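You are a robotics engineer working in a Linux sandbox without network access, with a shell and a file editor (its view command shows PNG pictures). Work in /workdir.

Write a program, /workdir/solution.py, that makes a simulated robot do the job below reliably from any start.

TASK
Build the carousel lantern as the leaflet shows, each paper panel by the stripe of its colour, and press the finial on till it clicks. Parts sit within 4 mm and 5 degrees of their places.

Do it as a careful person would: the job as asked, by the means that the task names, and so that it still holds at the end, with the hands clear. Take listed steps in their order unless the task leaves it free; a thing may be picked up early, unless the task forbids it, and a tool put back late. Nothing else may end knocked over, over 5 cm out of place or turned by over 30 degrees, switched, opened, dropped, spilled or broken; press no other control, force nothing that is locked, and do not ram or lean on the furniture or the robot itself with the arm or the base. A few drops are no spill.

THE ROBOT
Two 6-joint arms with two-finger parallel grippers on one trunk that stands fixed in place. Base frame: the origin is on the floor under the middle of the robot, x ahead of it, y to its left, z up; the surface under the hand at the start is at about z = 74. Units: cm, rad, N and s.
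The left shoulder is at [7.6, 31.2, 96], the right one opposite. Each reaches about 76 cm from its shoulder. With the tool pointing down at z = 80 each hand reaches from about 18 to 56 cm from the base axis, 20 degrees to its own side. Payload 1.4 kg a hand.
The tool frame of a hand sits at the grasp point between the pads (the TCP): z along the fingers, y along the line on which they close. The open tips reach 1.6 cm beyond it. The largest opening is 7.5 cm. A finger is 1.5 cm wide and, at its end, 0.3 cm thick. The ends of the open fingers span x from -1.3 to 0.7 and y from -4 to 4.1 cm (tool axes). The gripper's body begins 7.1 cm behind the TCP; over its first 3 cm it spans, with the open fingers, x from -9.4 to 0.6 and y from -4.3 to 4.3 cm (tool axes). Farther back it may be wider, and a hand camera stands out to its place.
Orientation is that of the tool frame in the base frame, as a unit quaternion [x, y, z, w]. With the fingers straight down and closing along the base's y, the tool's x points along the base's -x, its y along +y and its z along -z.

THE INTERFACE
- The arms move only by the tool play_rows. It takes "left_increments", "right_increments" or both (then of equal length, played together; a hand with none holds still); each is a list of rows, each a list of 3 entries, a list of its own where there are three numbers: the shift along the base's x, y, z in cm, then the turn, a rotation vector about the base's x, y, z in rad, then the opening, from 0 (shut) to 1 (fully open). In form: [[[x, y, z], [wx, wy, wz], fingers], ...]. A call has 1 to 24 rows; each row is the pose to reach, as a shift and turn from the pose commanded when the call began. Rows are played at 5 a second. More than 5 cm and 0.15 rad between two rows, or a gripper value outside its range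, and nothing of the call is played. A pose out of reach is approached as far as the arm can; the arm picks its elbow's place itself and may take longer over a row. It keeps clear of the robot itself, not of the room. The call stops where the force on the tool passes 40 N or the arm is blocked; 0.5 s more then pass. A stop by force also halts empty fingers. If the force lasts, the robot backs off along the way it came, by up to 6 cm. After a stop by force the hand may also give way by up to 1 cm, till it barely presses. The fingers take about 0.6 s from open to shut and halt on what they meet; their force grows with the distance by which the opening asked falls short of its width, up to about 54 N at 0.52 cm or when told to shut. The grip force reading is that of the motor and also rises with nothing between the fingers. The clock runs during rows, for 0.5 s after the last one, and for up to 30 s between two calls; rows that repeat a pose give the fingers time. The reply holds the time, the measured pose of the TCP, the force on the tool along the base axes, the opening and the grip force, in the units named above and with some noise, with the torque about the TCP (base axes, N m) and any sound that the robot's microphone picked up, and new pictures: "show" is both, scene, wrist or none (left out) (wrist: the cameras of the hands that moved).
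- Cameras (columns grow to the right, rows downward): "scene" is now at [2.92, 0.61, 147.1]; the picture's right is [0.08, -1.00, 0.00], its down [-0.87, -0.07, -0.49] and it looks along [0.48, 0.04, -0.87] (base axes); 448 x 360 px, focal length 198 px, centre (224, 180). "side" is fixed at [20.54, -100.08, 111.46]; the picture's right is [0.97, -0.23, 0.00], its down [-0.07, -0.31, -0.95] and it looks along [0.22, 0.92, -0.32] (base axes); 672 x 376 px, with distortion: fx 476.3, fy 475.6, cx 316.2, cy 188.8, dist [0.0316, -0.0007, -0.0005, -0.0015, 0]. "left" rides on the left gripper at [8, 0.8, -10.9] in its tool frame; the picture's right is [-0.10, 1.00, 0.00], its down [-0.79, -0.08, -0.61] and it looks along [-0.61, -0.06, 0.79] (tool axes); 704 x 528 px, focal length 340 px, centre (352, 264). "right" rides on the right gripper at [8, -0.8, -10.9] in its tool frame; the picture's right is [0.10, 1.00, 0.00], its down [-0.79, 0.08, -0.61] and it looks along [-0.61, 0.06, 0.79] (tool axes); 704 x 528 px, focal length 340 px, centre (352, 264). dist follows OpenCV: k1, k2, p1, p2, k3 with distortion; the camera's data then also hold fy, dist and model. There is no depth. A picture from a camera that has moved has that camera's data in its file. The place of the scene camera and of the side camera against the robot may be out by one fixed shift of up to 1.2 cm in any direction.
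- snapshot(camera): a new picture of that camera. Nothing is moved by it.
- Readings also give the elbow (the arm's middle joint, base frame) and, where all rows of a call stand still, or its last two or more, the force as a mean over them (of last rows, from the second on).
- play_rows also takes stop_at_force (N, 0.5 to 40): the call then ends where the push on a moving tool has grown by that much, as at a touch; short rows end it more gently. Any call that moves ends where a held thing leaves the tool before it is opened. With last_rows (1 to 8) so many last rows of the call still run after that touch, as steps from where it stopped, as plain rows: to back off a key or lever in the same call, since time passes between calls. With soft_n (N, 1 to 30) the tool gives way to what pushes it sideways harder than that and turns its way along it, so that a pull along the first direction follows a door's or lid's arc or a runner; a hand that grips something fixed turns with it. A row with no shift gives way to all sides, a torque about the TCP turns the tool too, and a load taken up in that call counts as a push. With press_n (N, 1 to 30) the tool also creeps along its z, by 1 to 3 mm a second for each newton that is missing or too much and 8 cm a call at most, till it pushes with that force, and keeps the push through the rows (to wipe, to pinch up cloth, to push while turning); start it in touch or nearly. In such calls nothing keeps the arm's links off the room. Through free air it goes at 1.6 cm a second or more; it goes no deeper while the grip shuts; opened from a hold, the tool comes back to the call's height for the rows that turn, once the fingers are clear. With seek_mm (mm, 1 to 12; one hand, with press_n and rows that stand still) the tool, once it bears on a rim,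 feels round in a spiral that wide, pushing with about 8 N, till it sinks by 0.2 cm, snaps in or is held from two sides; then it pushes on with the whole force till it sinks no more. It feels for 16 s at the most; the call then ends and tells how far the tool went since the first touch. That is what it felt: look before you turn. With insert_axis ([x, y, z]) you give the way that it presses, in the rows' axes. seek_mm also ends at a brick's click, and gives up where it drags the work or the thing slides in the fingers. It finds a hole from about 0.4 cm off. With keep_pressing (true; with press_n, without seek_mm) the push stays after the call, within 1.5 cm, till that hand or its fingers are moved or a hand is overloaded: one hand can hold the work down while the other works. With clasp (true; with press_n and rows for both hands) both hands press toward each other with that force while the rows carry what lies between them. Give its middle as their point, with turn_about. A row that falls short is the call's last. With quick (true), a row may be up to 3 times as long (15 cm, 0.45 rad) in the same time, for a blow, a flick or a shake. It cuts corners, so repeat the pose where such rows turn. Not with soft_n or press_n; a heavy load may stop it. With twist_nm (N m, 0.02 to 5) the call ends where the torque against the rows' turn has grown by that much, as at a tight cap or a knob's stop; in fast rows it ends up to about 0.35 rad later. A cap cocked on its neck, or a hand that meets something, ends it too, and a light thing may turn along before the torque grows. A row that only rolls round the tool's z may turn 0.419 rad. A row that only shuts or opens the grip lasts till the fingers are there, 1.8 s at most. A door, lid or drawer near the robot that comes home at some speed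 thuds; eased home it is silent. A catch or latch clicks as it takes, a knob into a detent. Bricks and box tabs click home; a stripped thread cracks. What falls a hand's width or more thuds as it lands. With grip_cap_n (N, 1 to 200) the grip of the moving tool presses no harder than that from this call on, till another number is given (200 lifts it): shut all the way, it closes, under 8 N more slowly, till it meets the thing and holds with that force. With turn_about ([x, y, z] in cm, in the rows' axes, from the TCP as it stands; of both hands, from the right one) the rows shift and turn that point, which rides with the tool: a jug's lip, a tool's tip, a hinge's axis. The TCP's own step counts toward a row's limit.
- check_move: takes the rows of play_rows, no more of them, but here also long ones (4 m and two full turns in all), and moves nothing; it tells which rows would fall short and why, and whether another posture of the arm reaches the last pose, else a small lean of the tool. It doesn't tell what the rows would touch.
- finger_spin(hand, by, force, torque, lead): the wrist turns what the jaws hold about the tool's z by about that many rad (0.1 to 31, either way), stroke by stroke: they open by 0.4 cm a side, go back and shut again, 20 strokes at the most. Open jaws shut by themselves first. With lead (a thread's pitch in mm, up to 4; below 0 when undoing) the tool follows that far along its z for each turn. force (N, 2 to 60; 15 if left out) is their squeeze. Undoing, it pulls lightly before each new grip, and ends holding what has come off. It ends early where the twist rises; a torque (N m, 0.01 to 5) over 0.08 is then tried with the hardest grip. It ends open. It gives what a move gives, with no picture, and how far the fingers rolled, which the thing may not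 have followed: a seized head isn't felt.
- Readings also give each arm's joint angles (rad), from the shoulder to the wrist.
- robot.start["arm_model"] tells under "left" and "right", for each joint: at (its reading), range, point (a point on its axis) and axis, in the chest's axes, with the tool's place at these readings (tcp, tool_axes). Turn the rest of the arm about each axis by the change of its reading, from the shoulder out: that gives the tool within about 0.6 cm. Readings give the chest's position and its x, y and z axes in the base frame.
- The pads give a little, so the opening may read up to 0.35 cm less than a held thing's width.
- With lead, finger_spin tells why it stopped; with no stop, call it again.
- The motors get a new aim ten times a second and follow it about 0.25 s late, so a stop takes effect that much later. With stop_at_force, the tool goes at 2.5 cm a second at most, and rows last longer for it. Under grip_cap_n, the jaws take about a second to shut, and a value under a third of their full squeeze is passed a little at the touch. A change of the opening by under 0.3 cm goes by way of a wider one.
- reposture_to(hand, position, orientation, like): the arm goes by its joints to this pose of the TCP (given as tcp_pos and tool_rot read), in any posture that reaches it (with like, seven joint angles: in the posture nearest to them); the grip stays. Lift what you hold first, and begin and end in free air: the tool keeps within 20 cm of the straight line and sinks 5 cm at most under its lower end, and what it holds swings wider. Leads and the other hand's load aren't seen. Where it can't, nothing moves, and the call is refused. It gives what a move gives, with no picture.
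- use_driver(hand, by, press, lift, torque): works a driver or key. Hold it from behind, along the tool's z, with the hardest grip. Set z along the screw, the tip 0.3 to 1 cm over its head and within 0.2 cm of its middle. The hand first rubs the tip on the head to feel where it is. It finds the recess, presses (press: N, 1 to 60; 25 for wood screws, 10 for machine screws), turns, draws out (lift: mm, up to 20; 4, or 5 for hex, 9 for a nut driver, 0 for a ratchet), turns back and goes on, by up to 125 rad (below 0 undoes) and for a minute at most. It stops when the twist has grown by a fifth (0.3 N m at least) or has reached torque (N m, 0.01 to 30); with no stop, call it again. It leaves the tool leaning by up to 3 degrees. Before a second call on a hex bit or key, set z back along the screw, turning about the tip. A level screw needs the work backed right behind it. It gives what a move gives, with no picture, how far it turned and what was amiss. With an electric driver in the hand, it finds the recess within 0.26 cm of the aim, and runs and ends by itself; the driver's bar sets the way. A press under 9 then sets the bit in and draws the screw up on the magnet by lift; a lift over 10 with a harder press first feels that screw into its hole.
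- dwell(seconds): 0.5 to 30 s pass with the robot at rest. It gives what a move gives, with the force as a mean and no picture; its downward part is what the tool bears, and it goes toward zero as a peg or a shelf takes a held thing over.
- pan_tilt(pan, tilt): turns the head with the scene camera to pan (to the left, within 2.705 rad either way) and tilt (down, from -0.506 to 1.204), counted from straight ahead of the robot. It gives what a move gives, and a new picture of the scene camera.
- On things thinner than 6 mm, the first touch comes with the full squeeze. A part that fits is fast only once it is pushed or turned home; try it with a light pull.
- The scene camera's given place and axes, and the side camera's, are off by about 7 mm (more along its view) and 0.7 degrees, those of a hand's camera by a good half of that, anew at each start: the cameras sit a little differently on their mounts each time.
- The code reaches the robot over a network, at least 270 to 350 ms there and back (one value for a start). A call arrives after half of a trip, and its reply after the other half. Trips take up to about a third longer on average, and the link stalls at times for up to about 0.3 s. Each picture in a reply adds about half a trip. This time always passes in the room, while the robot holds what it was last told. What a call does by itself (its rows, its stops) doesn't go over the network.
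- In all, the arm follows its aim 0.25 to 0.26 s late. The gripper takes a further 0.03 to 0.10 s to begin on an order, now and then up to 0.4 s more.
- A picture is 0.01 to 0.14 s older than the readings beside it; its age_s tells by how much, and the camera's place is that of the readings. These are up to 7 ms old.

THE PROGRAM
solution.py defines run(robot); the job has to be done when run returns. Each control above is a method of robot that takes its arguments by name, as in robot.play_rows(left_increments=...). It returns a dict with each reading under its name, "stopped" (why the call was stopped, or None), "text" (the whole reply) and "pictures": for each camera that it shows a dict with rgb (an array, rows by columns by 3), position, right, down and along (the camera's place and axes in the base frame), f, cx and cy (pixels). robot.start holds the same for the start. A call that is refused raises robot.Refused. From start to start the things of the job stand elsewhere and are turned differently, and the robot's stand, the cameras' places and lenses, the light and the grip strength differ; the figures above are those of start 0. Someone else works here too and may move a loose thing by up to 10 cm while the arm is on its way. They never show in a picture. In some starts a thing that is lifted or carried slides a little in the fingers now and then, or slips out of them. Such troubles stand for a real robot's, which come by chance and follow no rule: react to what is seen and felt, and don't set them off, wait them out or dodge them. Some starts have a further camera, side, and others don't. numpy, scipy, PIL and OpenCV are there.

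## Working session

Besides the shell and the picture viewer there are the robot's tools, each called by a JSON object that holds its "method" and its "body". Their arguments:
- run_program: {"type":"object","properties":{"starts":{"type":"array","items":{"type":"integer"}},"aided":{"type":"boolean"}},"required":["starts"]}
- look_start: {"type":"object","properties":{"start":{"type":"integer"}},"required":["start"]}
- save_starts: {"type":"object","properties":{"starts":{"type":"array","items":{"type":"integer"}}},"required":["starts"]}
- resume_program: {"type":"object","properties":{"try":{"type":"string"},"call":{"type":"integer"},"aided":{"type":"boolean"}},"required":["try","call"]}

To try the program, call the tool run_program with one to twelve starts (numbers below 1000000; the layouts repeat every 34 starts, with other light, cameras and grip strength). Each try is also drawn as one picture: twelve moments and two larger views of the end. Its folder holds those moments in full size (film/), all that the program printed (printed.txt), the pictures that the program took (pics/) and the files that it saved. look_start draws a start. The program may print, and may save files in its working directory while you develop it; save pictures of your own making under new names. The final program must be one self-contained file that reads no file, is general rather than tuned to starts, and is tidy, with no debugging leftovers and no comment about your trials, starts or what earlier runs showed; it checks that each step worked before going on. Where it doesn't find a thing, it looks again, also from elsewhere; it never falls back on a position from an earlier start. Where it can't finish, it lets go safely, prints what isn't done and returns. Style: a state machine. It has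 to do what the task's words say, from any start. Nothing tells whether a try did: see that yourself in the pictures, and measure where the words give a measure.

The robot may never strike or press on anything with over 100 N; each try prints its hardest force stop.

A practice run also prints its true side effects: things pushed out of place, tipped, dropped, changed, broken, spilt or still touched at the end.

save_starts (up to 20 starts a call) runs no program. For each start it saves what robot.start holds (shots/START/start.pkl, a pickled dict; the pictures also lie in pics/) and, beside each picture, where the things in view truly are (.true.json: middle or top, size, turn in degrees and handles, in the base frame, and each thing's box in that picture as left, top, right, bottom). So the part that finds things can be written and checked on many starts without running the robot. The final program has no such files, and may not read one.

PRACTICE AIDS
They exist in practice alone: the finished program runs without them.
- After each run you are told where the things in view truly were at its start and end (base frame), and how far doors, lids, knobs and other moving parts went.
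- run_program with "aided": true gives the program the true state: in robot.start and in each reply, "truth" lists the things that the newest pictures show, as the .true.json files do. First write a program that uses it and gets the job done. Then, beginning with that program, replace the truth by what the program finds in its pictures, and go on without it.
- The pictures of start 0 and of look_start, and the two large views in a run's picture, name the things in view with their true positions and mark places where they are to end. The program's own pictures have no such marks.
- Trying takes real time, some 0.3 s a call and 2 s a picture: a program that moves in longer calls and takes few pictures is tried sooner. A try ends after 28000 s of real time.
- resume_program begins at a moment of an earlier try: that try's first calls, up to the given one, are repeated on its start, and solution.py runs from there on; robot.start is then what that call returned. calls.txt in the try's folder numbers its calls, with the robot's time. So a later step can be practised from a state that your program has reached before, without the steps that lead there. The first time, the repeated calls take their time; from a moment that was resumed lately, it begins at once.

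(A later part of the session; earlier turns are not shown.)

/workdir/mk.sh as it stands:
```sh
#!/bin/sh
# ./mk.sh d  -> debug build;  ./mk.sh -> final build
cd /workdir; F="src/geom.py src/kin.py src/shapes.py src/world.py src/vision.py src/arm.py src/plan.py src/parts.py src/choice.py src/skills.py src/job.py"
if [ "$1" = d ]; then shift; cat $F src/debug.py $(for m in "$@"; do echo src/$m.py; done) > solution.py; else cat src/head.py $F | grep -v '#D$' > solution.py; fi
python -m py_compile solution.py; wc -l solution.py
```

```bash
cd /workdir && cat src/parts.py
```

```text
# ---------------------------------------------------------------- the parts, and how they may be held

UNNOTICED = np.array([0.08, 0.08, 0.08, 0.008, 0.008, 0.008])      # how far anything may have shifted unseen
SLIDE = np.array([0.1, 0.03, 0.1, 0.006, 0.04, 0.006])             # how a part shifts between the pads (tool axes)
HOVER = 1.8                                                        # the height over a rim at which a part arrives
SNUG = np.array([0.03, 0.03, 0.01, 0.003, 0.003, 0.02])            # the play of a tenon in its hole
TOLERANCE = (0.4, 5 * DEGREE)                                      # how far a part may sit from its place
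WORKPLACE = np.array([44.0, 0.0, TABLE_Z])                         # the middle of what the hands reach


@contextlib.contextmanager
def supposing(thing, T, is_placed=False):
    """For a while the thing counts as standing at this pose."""
    before = thing.parent, thing.local, thing.is_placed
    thing.parent, thing.local, thing.is_placed = None, T, is_placed
    try:
        yield
    finally:
        thing.parent, thing.local, thing.is_placed = before


def resting(height, count=1, span=2 * math.pi, lean=0.0):
    """A way to rest on a level surface: with the origin this high, leaning so far, and turned in equal steps."""
    yaws = (np.arange(count) - (count - 1) / 2) * span / count
    return [np.array([pose(height * UP, rot_z(yaw) @ rot_y(lean)) for yaw in yaws])]


class Thing(Body):
    """Something on the table. It is searched for in steps of `step`; its height and tilt vary by `wobble`."""

    proof = GOOD_FIT            # how well its outline has to fit where it is first found
    headings, rolls = 1, 1      # the ways to lie that look alike
    is_small = False            # it is easily mistaken, so it has to be found from near by and from two sides
    trust = 1.0                 # the weight of what its outline tells
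    on_edge = (0.4, 0.22)       # how it is raised and tilted on uneven ground
    floors = ()                 # what it may stand on, and so does not count as hiding its foot

    def __init__(self, kit, name, shape, rests, step, wobble=(0.003, 1e-4)):
        super().__init__(kit.world, name, shape)
        self.kit, self.rests, self.step, self.wobble = kit, rests, step, wobble
        self.balls = shape_balls(shape)
        self.is_stowed = False      # it stands in a hole or a slot, and moves only with its parent
        self.is_missed = False      # it has to be looked for before it is used
        self.misses = 0             # how many pictures in a row have not shown it where it should be
        self.is_placed, self.last_seen = False, None
        self.home = None            # where a hand has taken it from
        self.hint = None            # the cost and the direction of a first view that a second one has to bear out
        self.slid = HERE            # how far the robot has slid it

    def all_balls(self, T):
        """Balls that fill the thing and its riders when it has this pose."""
        return np.vstack([moved_balls(T @ local, member.balls) for member, local in self.family()])

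    def forget(self):
        """It is not where it was thought to be."""
        self.last_seen = self.last_seen if self.hint else self.pose()[:3, 3]
        self.parent, self.local, self.hint, self.is_stowed, self.is_snug = None, None, None, False, False

    def middle(self, T=None):
        return apply(self.pose() if T is None else T, self.balls[:, :3].mean(0))

    def lookalikes(self, T):
        """The poses that colours alone do not tell from this one."""
        if tilt_of(T) < 1.0:
            return [T]
        middle = pose(self.middle(T))
        return [middle @ pose(turn=rot_z(2 * math.pi * k / self.headings)) @ inv(middle) @ T @ pose(turn=rot_z(n * QUARTER))
                for k in range(self.headings) for n in range(self.rolls)]

    def merit(self, sighting):
        """More than 0 where a sighting shows this thing."""
        return sighting.found - self.proof if sighting.found > self.proof and sighting.colour() > 0.25 else 0.0

    def on_the_level(self, shift, turn, wobble):
        """The covariance of a move over the surface that the thing stands on."""
        return self.spread((shift, shift, wobble[0], wobble[1], wobble[1], turn), pose(self.pose()[:3, 3]))

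    def leeway(self):
        """Covariances of how it may have moved since it was last seen: as a rule, and at worst."""
        return self.on_the_level(0.08, 0.008, (0.003, 1e-4)), self.on_the_level(1.2, 0.1, self.wobble)

    def is_sure(self):
        base = self.kit.base
        return (self.is_known() and base.is_known() and self.hint is None
                and np.trace(self.world.doubt(base, self)[:3, :3]) < 0.45 ** 2)


class Grip:
    """A tool pose in a part's frame that puts the pads, this far beyond the TCP, on a point."""

    def __init__(self, point, yaw, pitch, depth, cost=0.0, roll=0):
        R = down(yaw * DEGREE, pitch * DEGREE, roll * DEGREE)
        self.pose, self.cost = pose(np.array(point, float) - depth * R[:, 2], R), cost + abs(roll) / 6


class Part(Thing):
    """A piece of the lantern. Its `tips` go `entry` deep into its place; it is lifted by `lift` to come free."""

    sides, width, spare, force = 24, 1.0, 2.4, 54
    lift, entry, tips = 2.0, 1.0, [(0.0, 0.0, 0.0)]
    aim = (0.08, 0.08, 0.2, 0.03, 0.03, 0.3)      # how well it is lined up over its place
    play, bite = 0.35, 0.27                       # it is in with its tips within this play, and this deep
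    glide = 0.3                                   # it may be let go this high, and slides home by itself
    ways_in = ("plain", "stir")
    fits_snugly, has_flanks = False, True
    shows_its_slip = True                         # the camera of the hand that holds it can tell how far it has slid
    may_lie = True                                # the fingers find a hold on it when it lies on the table

    def __init__(self, kit, name, shape, rests, step=0.8, wobble=(0.03, 0.005)):
        super().__init__(kit, name, shape, rests, step, wobble)
        self.turns = [pose(turn=rot_z(2 * math.pi * k / self.sides)) for k in range(self.sides)]
        self.mouth = pose(np.mean(self.tips, 0))
        self.bad_holds = []
        self.is_watched = False      # the free hand's camera has just seen it, which the holder's own does not overrule
        body = Solids([(shape, HERE)])
        hand = kit.rig.arms[0].hand_balls(self.width + self.spare)
        self.grips = [g for g in self.ways_to_hold() if body.gap(moved_balls(g.pose, hand)) > 0.25]

    def ways_to_hold(self):
        raise NotImplementedError

    def places(self):
        """The poses in which the part may end."""
        raise NotImplementedError

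    def next_places(self):
        return self.places()

    def bearers(self):
        """The things to be measured when the part goes to its place."""
        return [self.kit.base]

    def rise(self):
        """How far it has to be lifted to come free."""
        return max(self.lift, self.entry + 1.0) if self.parent is self.kit.base else self.lift

    def heights(self, slack):
        """How high over its place it is let go and is brought in; with slack (up to 1) the two are nearer together."""
        return slack * self.glide, self.entry + HOVER * (1.0 - slack / 2)

    def awkwardness(self, tool):
        """A cost for putting it in with the tool in this pose."""
        return 0.0

    def squared(self, hold):
        """What becomes of a hold when the pads have centred the part and turned it square to themselves."""
        across = hold[:3, 1] * [1.0, 1.0, 0.0]
        across = unit(across if self.sides > 4 else across * (np.abs(across) == np.abs(across).max()))
        R, pads = rot(np.cross(hold[:3, 1], across)) @ hold[:3, :3], apply(hold, UP)
        return pose(pads - (pads @ across) * across - R[:, 2], R)

    def come_square(self, arm):
        """Takes in that the part lies flat between the pads of the hand that holds it."""
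        hold = self.squared(inv(self.local))
        pads = pose(apply(hold, UP), np.array([np.cross(hold[:3, 1], UP), hold[:3, 1], UP]).T)
        A = adjoint(inv(pads))
        firmness = np.square([0.0, 1 / 0.06, 0.0, self.has_flanks / 0.012, 0.0, (self.sides <= 4) / 0.012])
        self.world.measure(arm, self, inv(hold), (A.T * firmness) @ A, np.zeros(6))

    def regain(self, picture):
        """Searches a picture for the held part, over all the ways in which it may have slid between the pads."""
        is_own = picture.camera is self.parent.camera
        if is_own and (self.is_watched or not self.shows_its_slip):
            return False
        local, pads, sightings = self.local, pose(UP), []
        steps = (0.0, -0.6, 0.6, -1.2, 1.2)
        for x, z, turn in itertools.product(steps, steps, (0.0, -0.2, 0.2)):
            self.local = pads @ pose((x, 0.0, z), rot_y(turn)) @ inv(pads) @ local
            sightings.append(Sighting(picture, self, self.spread(2.2 * SLIDE, self.parent.tool)))
        self.local = local
        best = max(sightings, key=lambda sighting: sighting.is_telling and sighting.matched * sighting.found)
        log('    regain', self.name, best.found, best.is_telling and best.matched, sightings[0].found, sightings.index(best))  #D
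        if not best.is_telling or best.found < (0.75 if is_own else 0.55):
            return False
        self.world.loosen(self, 8 * SLIDE, self.parent.tool)
        best.take_in(False)
        return True

    def vagueness(self):
        """How unsure it is where the tips are over the base: the largest level deviation, and its bearing."""
        doubt = self.world.doubt(self.kit.base, self)
        levers = [self.pose()[:2, :3] @ np.hstack([np.eye(3), -hat(np.array(tip))]) for tip in self.tips]
        sizes, ways = np.linalg.eigh(np.mean([lever @ doubt @ lever.T for lever in levers], 0))
        return math.sqrt(sizes[1]), math.atan2(ways[1, 1], ways[0, 1])

    def nearest_place(self, goal):
        """The end pose, as now known, that is most like this one."""
        place = min(self.places(), key=lambda T: distance(T, goal))
        if self.sides > 4:
            return place @ pose(turn=rot_z(yaw_of(inv(place) @ goal)))
        return min((place @ turn for turn in self.turns), key=lambda T: angle(T, goal))

    def is_like(self, T):
        """Whether it has about this pose."""
        return (np.linalg.norm(self.middle(T) - self.middle()) < 2.0
                and min(angle(T @ turn, self.pose()) for turn in self.turns) < 0.45)

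    def over(self, goal):
        """How far the tips are from where they belong: the most that one is off to the side, and too high."""
        miss = apply(inv(goal) @ self.pose(), self.tips) - self.tips
        return float(np.hypot(miss[:, 0], miss[:, 1]).max()), float(miss[:, 2].max())

    def is_in(self, goal):
        aside, height = self.over(goal)
        return aside < self.play and height < self.entry - self.bite

    def is_right(self, margin=0.15):
        """Whether it sits in its place, with this share of the tolerance to spare."""
        goal = self.nearest_place(self.pose())
        shift = max(distance(goal, self.pose()), np.linalg.norm(self.middle(goal) - self.middle()))
        return max(shift / TOLERANCE[0], angle(goal, self.pose()) / TOLERANCE[1]) < 1.0 - margin

    def leeway(self):
        unnoticed = self.spread(UNNOTICED)
        if isinstance(self.parent, Arm):
            slide = self.spread(SLIDE, self.parent.tool)
            return slide + 0.1 * unnoticed, 30 * slide * (not self.is_watched)
        if self.is_stowed:
            return (0.1 * unnoticed, 0 * unnoticed) if self.is_snug else (unnoticed, 9 * unnoticed)
        return unnoticed, self.on_the_level(1.0, 0.1, self.on_edge)


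class Light(Part):
    sides, width, spare, force, entry = 36, 3.6, 2.0, 30, WELL_DEPTH
    proof, is_small, trust = 0.76, True, 0.3
    aim = (0.08, 0.08, 0.2, 0.04, 0.04, 0.3)

    def ways_to_hold(self):
        return [Grip((0.005 * pitch, 0, 1.25 + 0.004 * abs(pitch)), 0, pitch, 1.2, abs(pitch - 20) / 20 + 2 * (pitch > 50), roll)
                for pitch in (-30, -15, 0, 15, 28, 38, 46, 52) for roll in (0, -9, 9, -17, 17)]

    def places(self):
        wells = [self.kit.base.pose() @ pose((0, y, -WELL_DEPTH)) for y in (-WELL, WELL)]
        taken = [light.pose() for light in self.kit.lights if light.is_placed and light is not self]
        return [well for well in wells if all(distance(well, T) > 2.5 for T in taken)]

    def is_entering(self):
        """Whether it is held so near to a well that the well's rim may be taken for its own."""
        return isinstance(self.parent, Arm) and min(distance(well, self.pose()) for well in self.places()) < self.entry + 1.0

    def leeway(self):
        near, far = super().leeway()
        return near, far * (not self.is_entering())

    def regain(self, picture):
        return not self.is_entering() and super().regain(picture)


class Spindle(Part):
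    width, lift, entry, tips = 1.6, TENON + 1.0, TENON, [(0.0, 0.0, -TENON)]
    ways_in, fits_snugly = ("stir",), True
    headings, is_small = 2, True

    def ways_to_hold(self):
        return [Grip((0, 0, 1.9), 0, pitch, 0.6, abs(pitch - 28) / 20) for pitch in (-30, -15, 15, 28, 38, 46, 78)]

    def places(self):
        return [self.kit.base.pose()]


class Carousel(Part):
    width, lift, entry, tips = 1.4, 4.5, 1.5, [(0.0, 0.0, -1.5)]

    def ways_to_hold(self):
        return [Grip((0, 0, 1.3), 0, pitch, 0.9, abs(pitch - 15) / 20) for pitch in (0, 15, 28, 38, 46)]

    def places(self):
        return [pose(apply(self.kit.spindle.pose(), SPINDLE_HEIGHT * UP), self.kit.base.pose()[:3, :3])]

    def bearers(self):
        return [self.kit.base, self.kit.spindle]


class Post(Part):
    sides, width, spare, lift, entry, tips = 1, 1.8, 2.0, TENON + 1.0, TENON, [(0.0, 0.0, -TENON)]
    aim = (0.08, 0.08, 0.2, 0.03, 0.03, 0.025)
    ways_in, fits_snugly, glide = ("stir", "stir", "lean"), True, 0.5
    headings, rolls, is_small = 2, 4, True

    def ways_to_hold(self):
        return [Grip((0, 0, z), yaw, pitch, 0.3, z / 5 + abs(pitch - 28) / 25) for yaw in (0, 90, 180, 270)
                for z in (4, 6.5, 9, 11.5) for pitch in (-70, -55, -40, -20, 0, 15, 28, 40, 52, 65, 78)]

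    def places(self):
        sockets = [self.kit.base.pose() @ pose(turn=rot_z(k * QUARTER)) @ pose((-SOCKET, SOCKET, 0)) for k in range(4)]
        taken = [post.pose() for post in self.kit.posts if post.is_placed and post is not self]
        return [socket for socket in sockets if all(distance(socket, T) > 2.5 for T in taken)]

    def next_places(self):
        """The socket that is hardest to get at from the rack's side, while few posts are in the way."""
        side = math.copysign(0.5, self.kit.rack.pose()[1, 3])
        return [max(self.places(), key=lambda T: T[0, 3] - side * T[1, 3])]


class Panel(Part):
    sides, width, spare, lift, entry = 2, 0.35, 2.4, 3.6, POST_HEIGHT
    tips = [(0.0, -PANEL_HALF, 0.0), (0.0, PANEL_HALF, 0.0)]
    aim = (0.06, 0.08, 0.2, 0.015, 0.03, 0.008)
    ways_in, glide, may_lie, shows_its_slip = ("plain", "rock", "plain", "stir"), 1.5, False, False

    def __init__(self, kit, colour):
        super().__init__(kit, colour + " panel", panel_shape(colour), resting(0.17, 24, lean=QUARTER), 1.2)
        self.colour = colour

    def ways_to_hold(self):
        by_top = [Grip((0, y, PANEL_HEIGHT - 0.7), 90, pitch, 0.8, abs(y) / 4 + abs(pitch - 15) / 40)
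                  for y in (-4.5, -2.2, 0, 2.2, 4.5) for pitch in (-45, -30, -15, 0, 15, 30, 45, 55, 65, 75)]
        by_side = [Grip((0, 0.7 - PANEL_HALF, z), 90, pitch, 0.8, 2.0) for z in (4, 7, 10) for pitch in (40, 60, 85, 115)]
        return by_top + by_side

    def awkwardness(self, tool):
        return np.square(max(0.0, 130.0 - tilt_of(tool) / DEGREE) / 7.0)

    def places(self):
        return [self.kit.base.pose() @ pose(turn=rot_z(STRIPES.index(self.colour) * QUARTER)) @ pose((SOCKET, 0, 0))]


class Frame(Part):
    sides, width, spare, lift, entry = 4, 1.8, 2.4, 2.5, 1.3
    tips = [(x, y, 0.0) for x in (-SOCKET, SOCKET) for y in (-SOCKET, SOCKET)]
    aim, play = (0.1, 0.1, 0.2, 0.015, 0.015, 0.01), 0.5

    def ways_to_hold(self):
        return [Grip((x, 0, 0.62 + 0.003 * pitch), 0, pitch, 1.25, abs(pitch - 10) / 20)
                for x in (-3.1, 2.4) for pitch in (0, 12, 24, 36)]

    def places(self):
        return [self.kit.base.pose() @ pose((0, 0, POST_HEIGHT))]


class Finial(Part):
    width, spare, entry, glide, bite, has_flanks = 2.8, 2.0, 1.0, 0.0, 0.2, False
    headings, is_small, on_edge, trust = 12, True, (0.35, 0.03), 0.5

    def merit(self, sighting):
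        return sighting.found and 0.5 * (sighting.found + sighting.outline.stands_out() - 1.12 - 0.1 * tilt_of(self.pose()))

    def ways_to_hold(self):
        return [Grip((0, 0, 2.05), 0, pitch, depth, abs(pitch - 10) / 20 + 6.0 * (depth - 0.8))
                for pitch in range(-105, 121, 15) for depth in (0.8, 1.25)]

    def places(self):
        return [self.kit.frame.pose() @ pose((0, 0, FRAME_THICKNESS))]

    def bearers(self):
        return [self.kit.base, self.kit.frame]


class Bar(Part):
    """The rack's bar, which holds the posts and serves as a handle."""

    sides, width, spare, lift = 2, 3.2, 2.0, 0.0

    def ways_to_hold(self):
        return [Grip((x, 0, 1.35), 0, pitch, 0.9, abs(pitch - 20) / 20)
                for x in (-9.5, -5.8, 0, 5.8, 9.5) for pitch in (0, 15, 28, 40)]


class Kit:
    """All things on the table, and the search for them in a picture."""

    def __init__(self, rig):
        self.rig, self.world = rig, rig.world
        self.trunk = Body(self.world, "trunk", trunk_shape())
        self.world.put(self.trunk, HERE, np.zeros(6))
        self.table = Thing(self, "table", table_shape(), resting(0.0, 5, 0.25), 2.0)
        self.table.proof = FAIR_FIT
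        self.leaflet = Thing(self, "leaflet", leaflet_shape(), resting(0.0, 9, 0.9, 0.49), 2.0, (0.3, 0.02))
        self.base = Thing(self, "base", base_shape(), resting(BASE_TOP - TABLE_Z, 36), 1.5)
        self.rack = Thing(self, "rack", rack_shape(), resting(BOARD_TOP - TABLE_Z, 36), 1.5)
        self.tray = Thing(self, "tray", tray_shape(), resting(BOARD_TOP - TABLE_Z, 9, 1.2), 1.5)
        self.lights = [Light(self, "tea light %d" % k, light_shape(), resting(0.0)) for k in (1, 2)]
        self.spindle = Spindle(self, "spindle", spindle_shape(), resting(0.8, 24, lean=QUARTER))
        self.carousel = Carousel(self, "carousel", carousel_shape(), resting(5.8) + resting(3.6), 1.0, (0.7, 0.06))
        self.posts = [Post(self, "post %d" % k, post_shape(), resting(0.9, 36, lean=QUARTER)) for k in (1, 2, 3, 4)]
        self.panels = [Panel(self, colour) for colour in RACK_ORDER]
        self.frame = Frame(self, "top frame", frame_shape(), resting(0.9, 12, QUARTER), 1.0, (0.4, 0.05))
        self.finial = Finial(self, "finial", finial_shape(), resting(1.4, 8, lean=QUARTER) + resting(0.0))
        self.finial.floors = (self.trunk, self.table, self.tray)
        self.steps = [self.lights, [self.spindle], [self.carousel], self.posts, self.panels, [self.frame], [self.finial]]
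        self.steps = [list(s) for s in self.steps]  #D
        self.parts = [part for step in self.steps for part in step]

        self.stow(Bar(self, "rack's bar", bar_shape(), []), self.rack, pose((0, BAR_Y, 0)), 0.1 * SNUG)
        self.stow(self.spindle, self.rack, pose((*SPINDLE_AT, TENON + 0.05)), 1.3 * SNUG)
        for post, x in zip(self.posts, RACK_SLOTS):
            self.stow(post, self.rack, pose((x, BAR_Y, TENON + 0.05)), 1.3 * SNUG)
        self.stow_panels()

    def stow(self, part, parent, local, sigma, is_snug=True):
        self.world.put(part, local, sigma, parent)
        part.is_stowed, part.is_snug = True, is_snug

    def stow_panels(self):
        for panel, x in zip(self.panels, RACK_SLOTS):
            self.stow(panel, self.rack, pose((x, PANEL_Y, 0)), (0.08, 0.12, 0.02, 0.002, 0.03, 0.01), False)

    def sort_panels(self, picture):
        """Tells by their colours which panel stands in which slot of the rack."""
        slots = np.array([inv(picture.camera.pose()) @ panel.pose() for panel in self.panels])
        scores = {panel: picture.colour_score(panel.shape.spots[panel.shape.spots[:, 2] > 10], slots, 1.0)
                  for panel in self.panels}
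        self.panels[:] = max(itertools.permutations(self.panels),
                             key=lambda order: sum(scores[panel][k] for k, panel in enumerate(order)))
        log('  order', [p.colour for p in self.panels], np.array([scores[p] for p in self.panels]))  #D
        self.stow_panels()

    def fix(self, part):
        """The part is in its place for good."""
        if part.fits_snugly:
            self.stow(part, self.base, inv(self.base.pose()) @ part.nearest_place(part.pose()), SNUG)
        part.is_placed = part.is_stowed = True

    def to_do(self):
        return [part for part in self.parts if not part.is_placed]

    def next_parts(self):
        """What is left of the first step that is not done."""
        steps = [[part for part in step if not part.is_placed] for step in self.steps]
        return next((step for step in steps if step), [])

    def loose(self):
        """What stands about by itself, the big things first."""
        parts = [part for part in self.parts if not part.is_stowed and not isinstance(part.parent, Arm)]
        return [self.base, self.rack, self.tray] + parts

    def loose_near(self, point):
        return [thing for thing in self.loose() if thing.is_known()
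                and balls_gap(moved_balls(thing.pose(), thing.balls), np.array([[*point[:2], TABLE_Z, 0.0]])) < 13.0]

    def usual_place(self, thing):
        """Where a thing that has not been seen yet is looked for first."""
        board = self.rack if thing in self.lights else self.tray
        is_near_board = isinstance(thing, Part) and board.is_known()
        return (3 * board.pose()[:3, 3] + WORKPLACE) / 4 if is_near_board else WORKPLACE

    def on_the_table(self, points):
        if not self.table.is_known():
            return np.ones(len(points), bool)
        return (np.abs(apply(inv(self.table.pose()), points)[:, :2]) < TABLE_HALF).all(1)

    def grid(self, step, centre=None):
        """Points of the table within the robot's view, or near a point."""
        low, high = ((17, -75), (85, 62)) if centre is None else (centre[:2] - 13, centre[:2] + 13)
        points = np.mgrid[low[0]:high[0]:step, low[1]:high[1]:step, TABLE_Z:TABLE_Z + 1].reshape(3, -1).T
        return points[self.on_the_table(points)]

    def carriers(self, thing, points):
        """For points of the table: the height of the surface that this thing would find there, and whose it is."""
        heights, owners = np.full(len(points), TABLE_Z), np.full(len(points), None)
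        boards = [(self.tray, BOARD_HALF), (self.rack, BOARD_HALF)]
        for carrier, half in boards + [(self.base, BASE_HALF)] * (thing.home is not None):
            if isinstance(thing, Part) and carrier.is_known():
                on = (np.abs(apply(inv(carrier.pose()), points)[:, :2]) < half).all(1)
                heights[on], owners[on] = carrier.pose()[2, 3], carrier
        return heights, owners

    def resting_poses(self, thing, rest, points):
        """The poses in which a thing rests in this way at these points of the table."""
        points = np.column_stack([points[:, :2], self.carriers(thing, points)[0]])
        poses = np.tile(rest, (len(points), 1, 1))
        poses[:, :3, 3] += np.repeat(points, len(rest), 0)
        return poses

    def beside(self, thing):
        """The solids of all else that stands on the table."""
        return Solids([(b.shape, b.pose()) for b in self.world.things()
                       if not b.rides_on(thing) and b not in (self.table, self.trunk)])

    def free_spots(self, thing, step):
        """Points a little over the table and what lies on it, where there is room for a thing."""
        points, others = self.grid(step), self.beside(thing)
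        points[:, 2] = self.carriers(thing, points)[0] + 1.7
        return points[[others.gap(np.array([[*point, 0.0]])) > 1.0 for point in points]]

    def guesses(self, picture, thing, centre=None):
        """The likeliest poses of a thing by the colours in a picture, where no other thing stands; the best first."""
        others, points, found = self.beside(thing), self.grid(thing.step, centre), []

        def is_possible(T):
            balls = moved_balls(T, thing.balls)
            return not isinstance(thing, Part) or (others.gap(balls) > -0.9 and picture.frames(balls[:, :3]).all())

        for rest in thing.rests:
            some = picture.likeliest(thing, self.resting_poses(thing, rest, points), thing.step, is_possible)
            log('    guess', thing.name, [(round(s, 2), *T[:2, 3].round().tolist()) for s, T in some])  #D
            found += [(score, T) for score, T in some if score > 0.7 * some[0][0]]
        return [T for _, T in sorted(found, key=lambda guess: -guess[0])]

    def best_sighting(self, picture, thing, centre):
        """The best of all guesses by its outline: cost, pose, sighting and what the thing stands on."""
        options = []
        guesses = [T for T in self.guesses(picture, thing, centre) if picture.overlooks(T[:3, 3]) or not thing.is_small]
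        for T in itertools.chain(*map(thing.lookalikes, guesses)):
            heights, owners = self.carriers(thing, around(thing.middle(T), 1.7))
            wobble = np.maximum(thing.wobble, thing.on_edge) if np.ptp(heights) > 0.1 else thing.wobble
            with supposing(thing, T):
                sighting = Sighting(picture, thing, thing.on_the_level(thing.step, 0.12, wobble))
                merit = thing.merit(sighting)
            if merit > 0.0:
                log('      try', T[:3, 3], np.degrees(tilt_of(T)), sighting.found, merit)  #D
                options.append((0.06 * tilt_of(T) - merit, T, sighting, owners[-1]))
        return cheapest(options)

    def discover(self, picture, thing, centre=None):
        """Searches a picture for a thing and measures it; the world stays as it is if the thing is not found."""
        cost, *found = self.best_sighting(picture, thing, centre)
        if not found:
            return False
        (T, sighting, owner), hint = found, thing.hint
        before, ray = hint and thing.pose(), unit(T[:3, 3] - picture.camera.pose()[:3, 3])
        if hint and cost > hint[0] + 0.1 * (distance(before, T) < 6.0) and not thing.is_like(picture.camera.pose() @ sighting.seen):
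            return False
        self.world.put(thing, T, np.zeros(6))
        sighting.take_in(True)
        if owner in (self.rack, self.base):
            self.world.attach(thing, owner)
        if not (hint and thing.is_like(before)):
            thing.hint = (cost, ray) if thing.is_small else None
        elif ray @ hint[1] < 0.94:
            thing.hint = None
        log('    FOUND', thing.name, sighting.found, cost, thing.hint is None, show(thing.pose()))  #D
        return True

    def spot(self, picture, thing):
        """Measures a thing where it is thought to be or, if it is loose and not there, nearby."""
        if not thing.is_known():
            return self.discover(picture, thing)
        if thing.hint and self.discover(picture, thing):
            return True
        found = picture.locate(thing)
        if found is False and isinstance(thing.parent, Arm):
            return thing.regain(picture)
        if found is False and thing in self.loose() and not thing.hint:
            return self.discover(picture, thing, thing.pose()[:3, 3])
        return found
```

```bash
cd /workdir && export OMP_NUM_THREADS=1 OPENBLAS_NUM_THREADS=1 && ./mk.sh d && (timeout 550 python dry.py 2 > /tmp/d2.txt 2>&1 & timeout 550 python dry.py 6 > /tmp/d6.txt 2>&1; wait); cat /tmp/d2.txt /tmp/d6.txt
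```

```text
3427 solution.py
The lantern is built and the finial has clicked.
2 sim 861 calls 281 pics 305 cpu 121 passes 1 drags 0 nowatch 0 []
The lantern is built and the finial has clicked.
6 sim 890 calls 294 pics 313 cpu 137 passes 1 drags 0 nowatch 0 []
```

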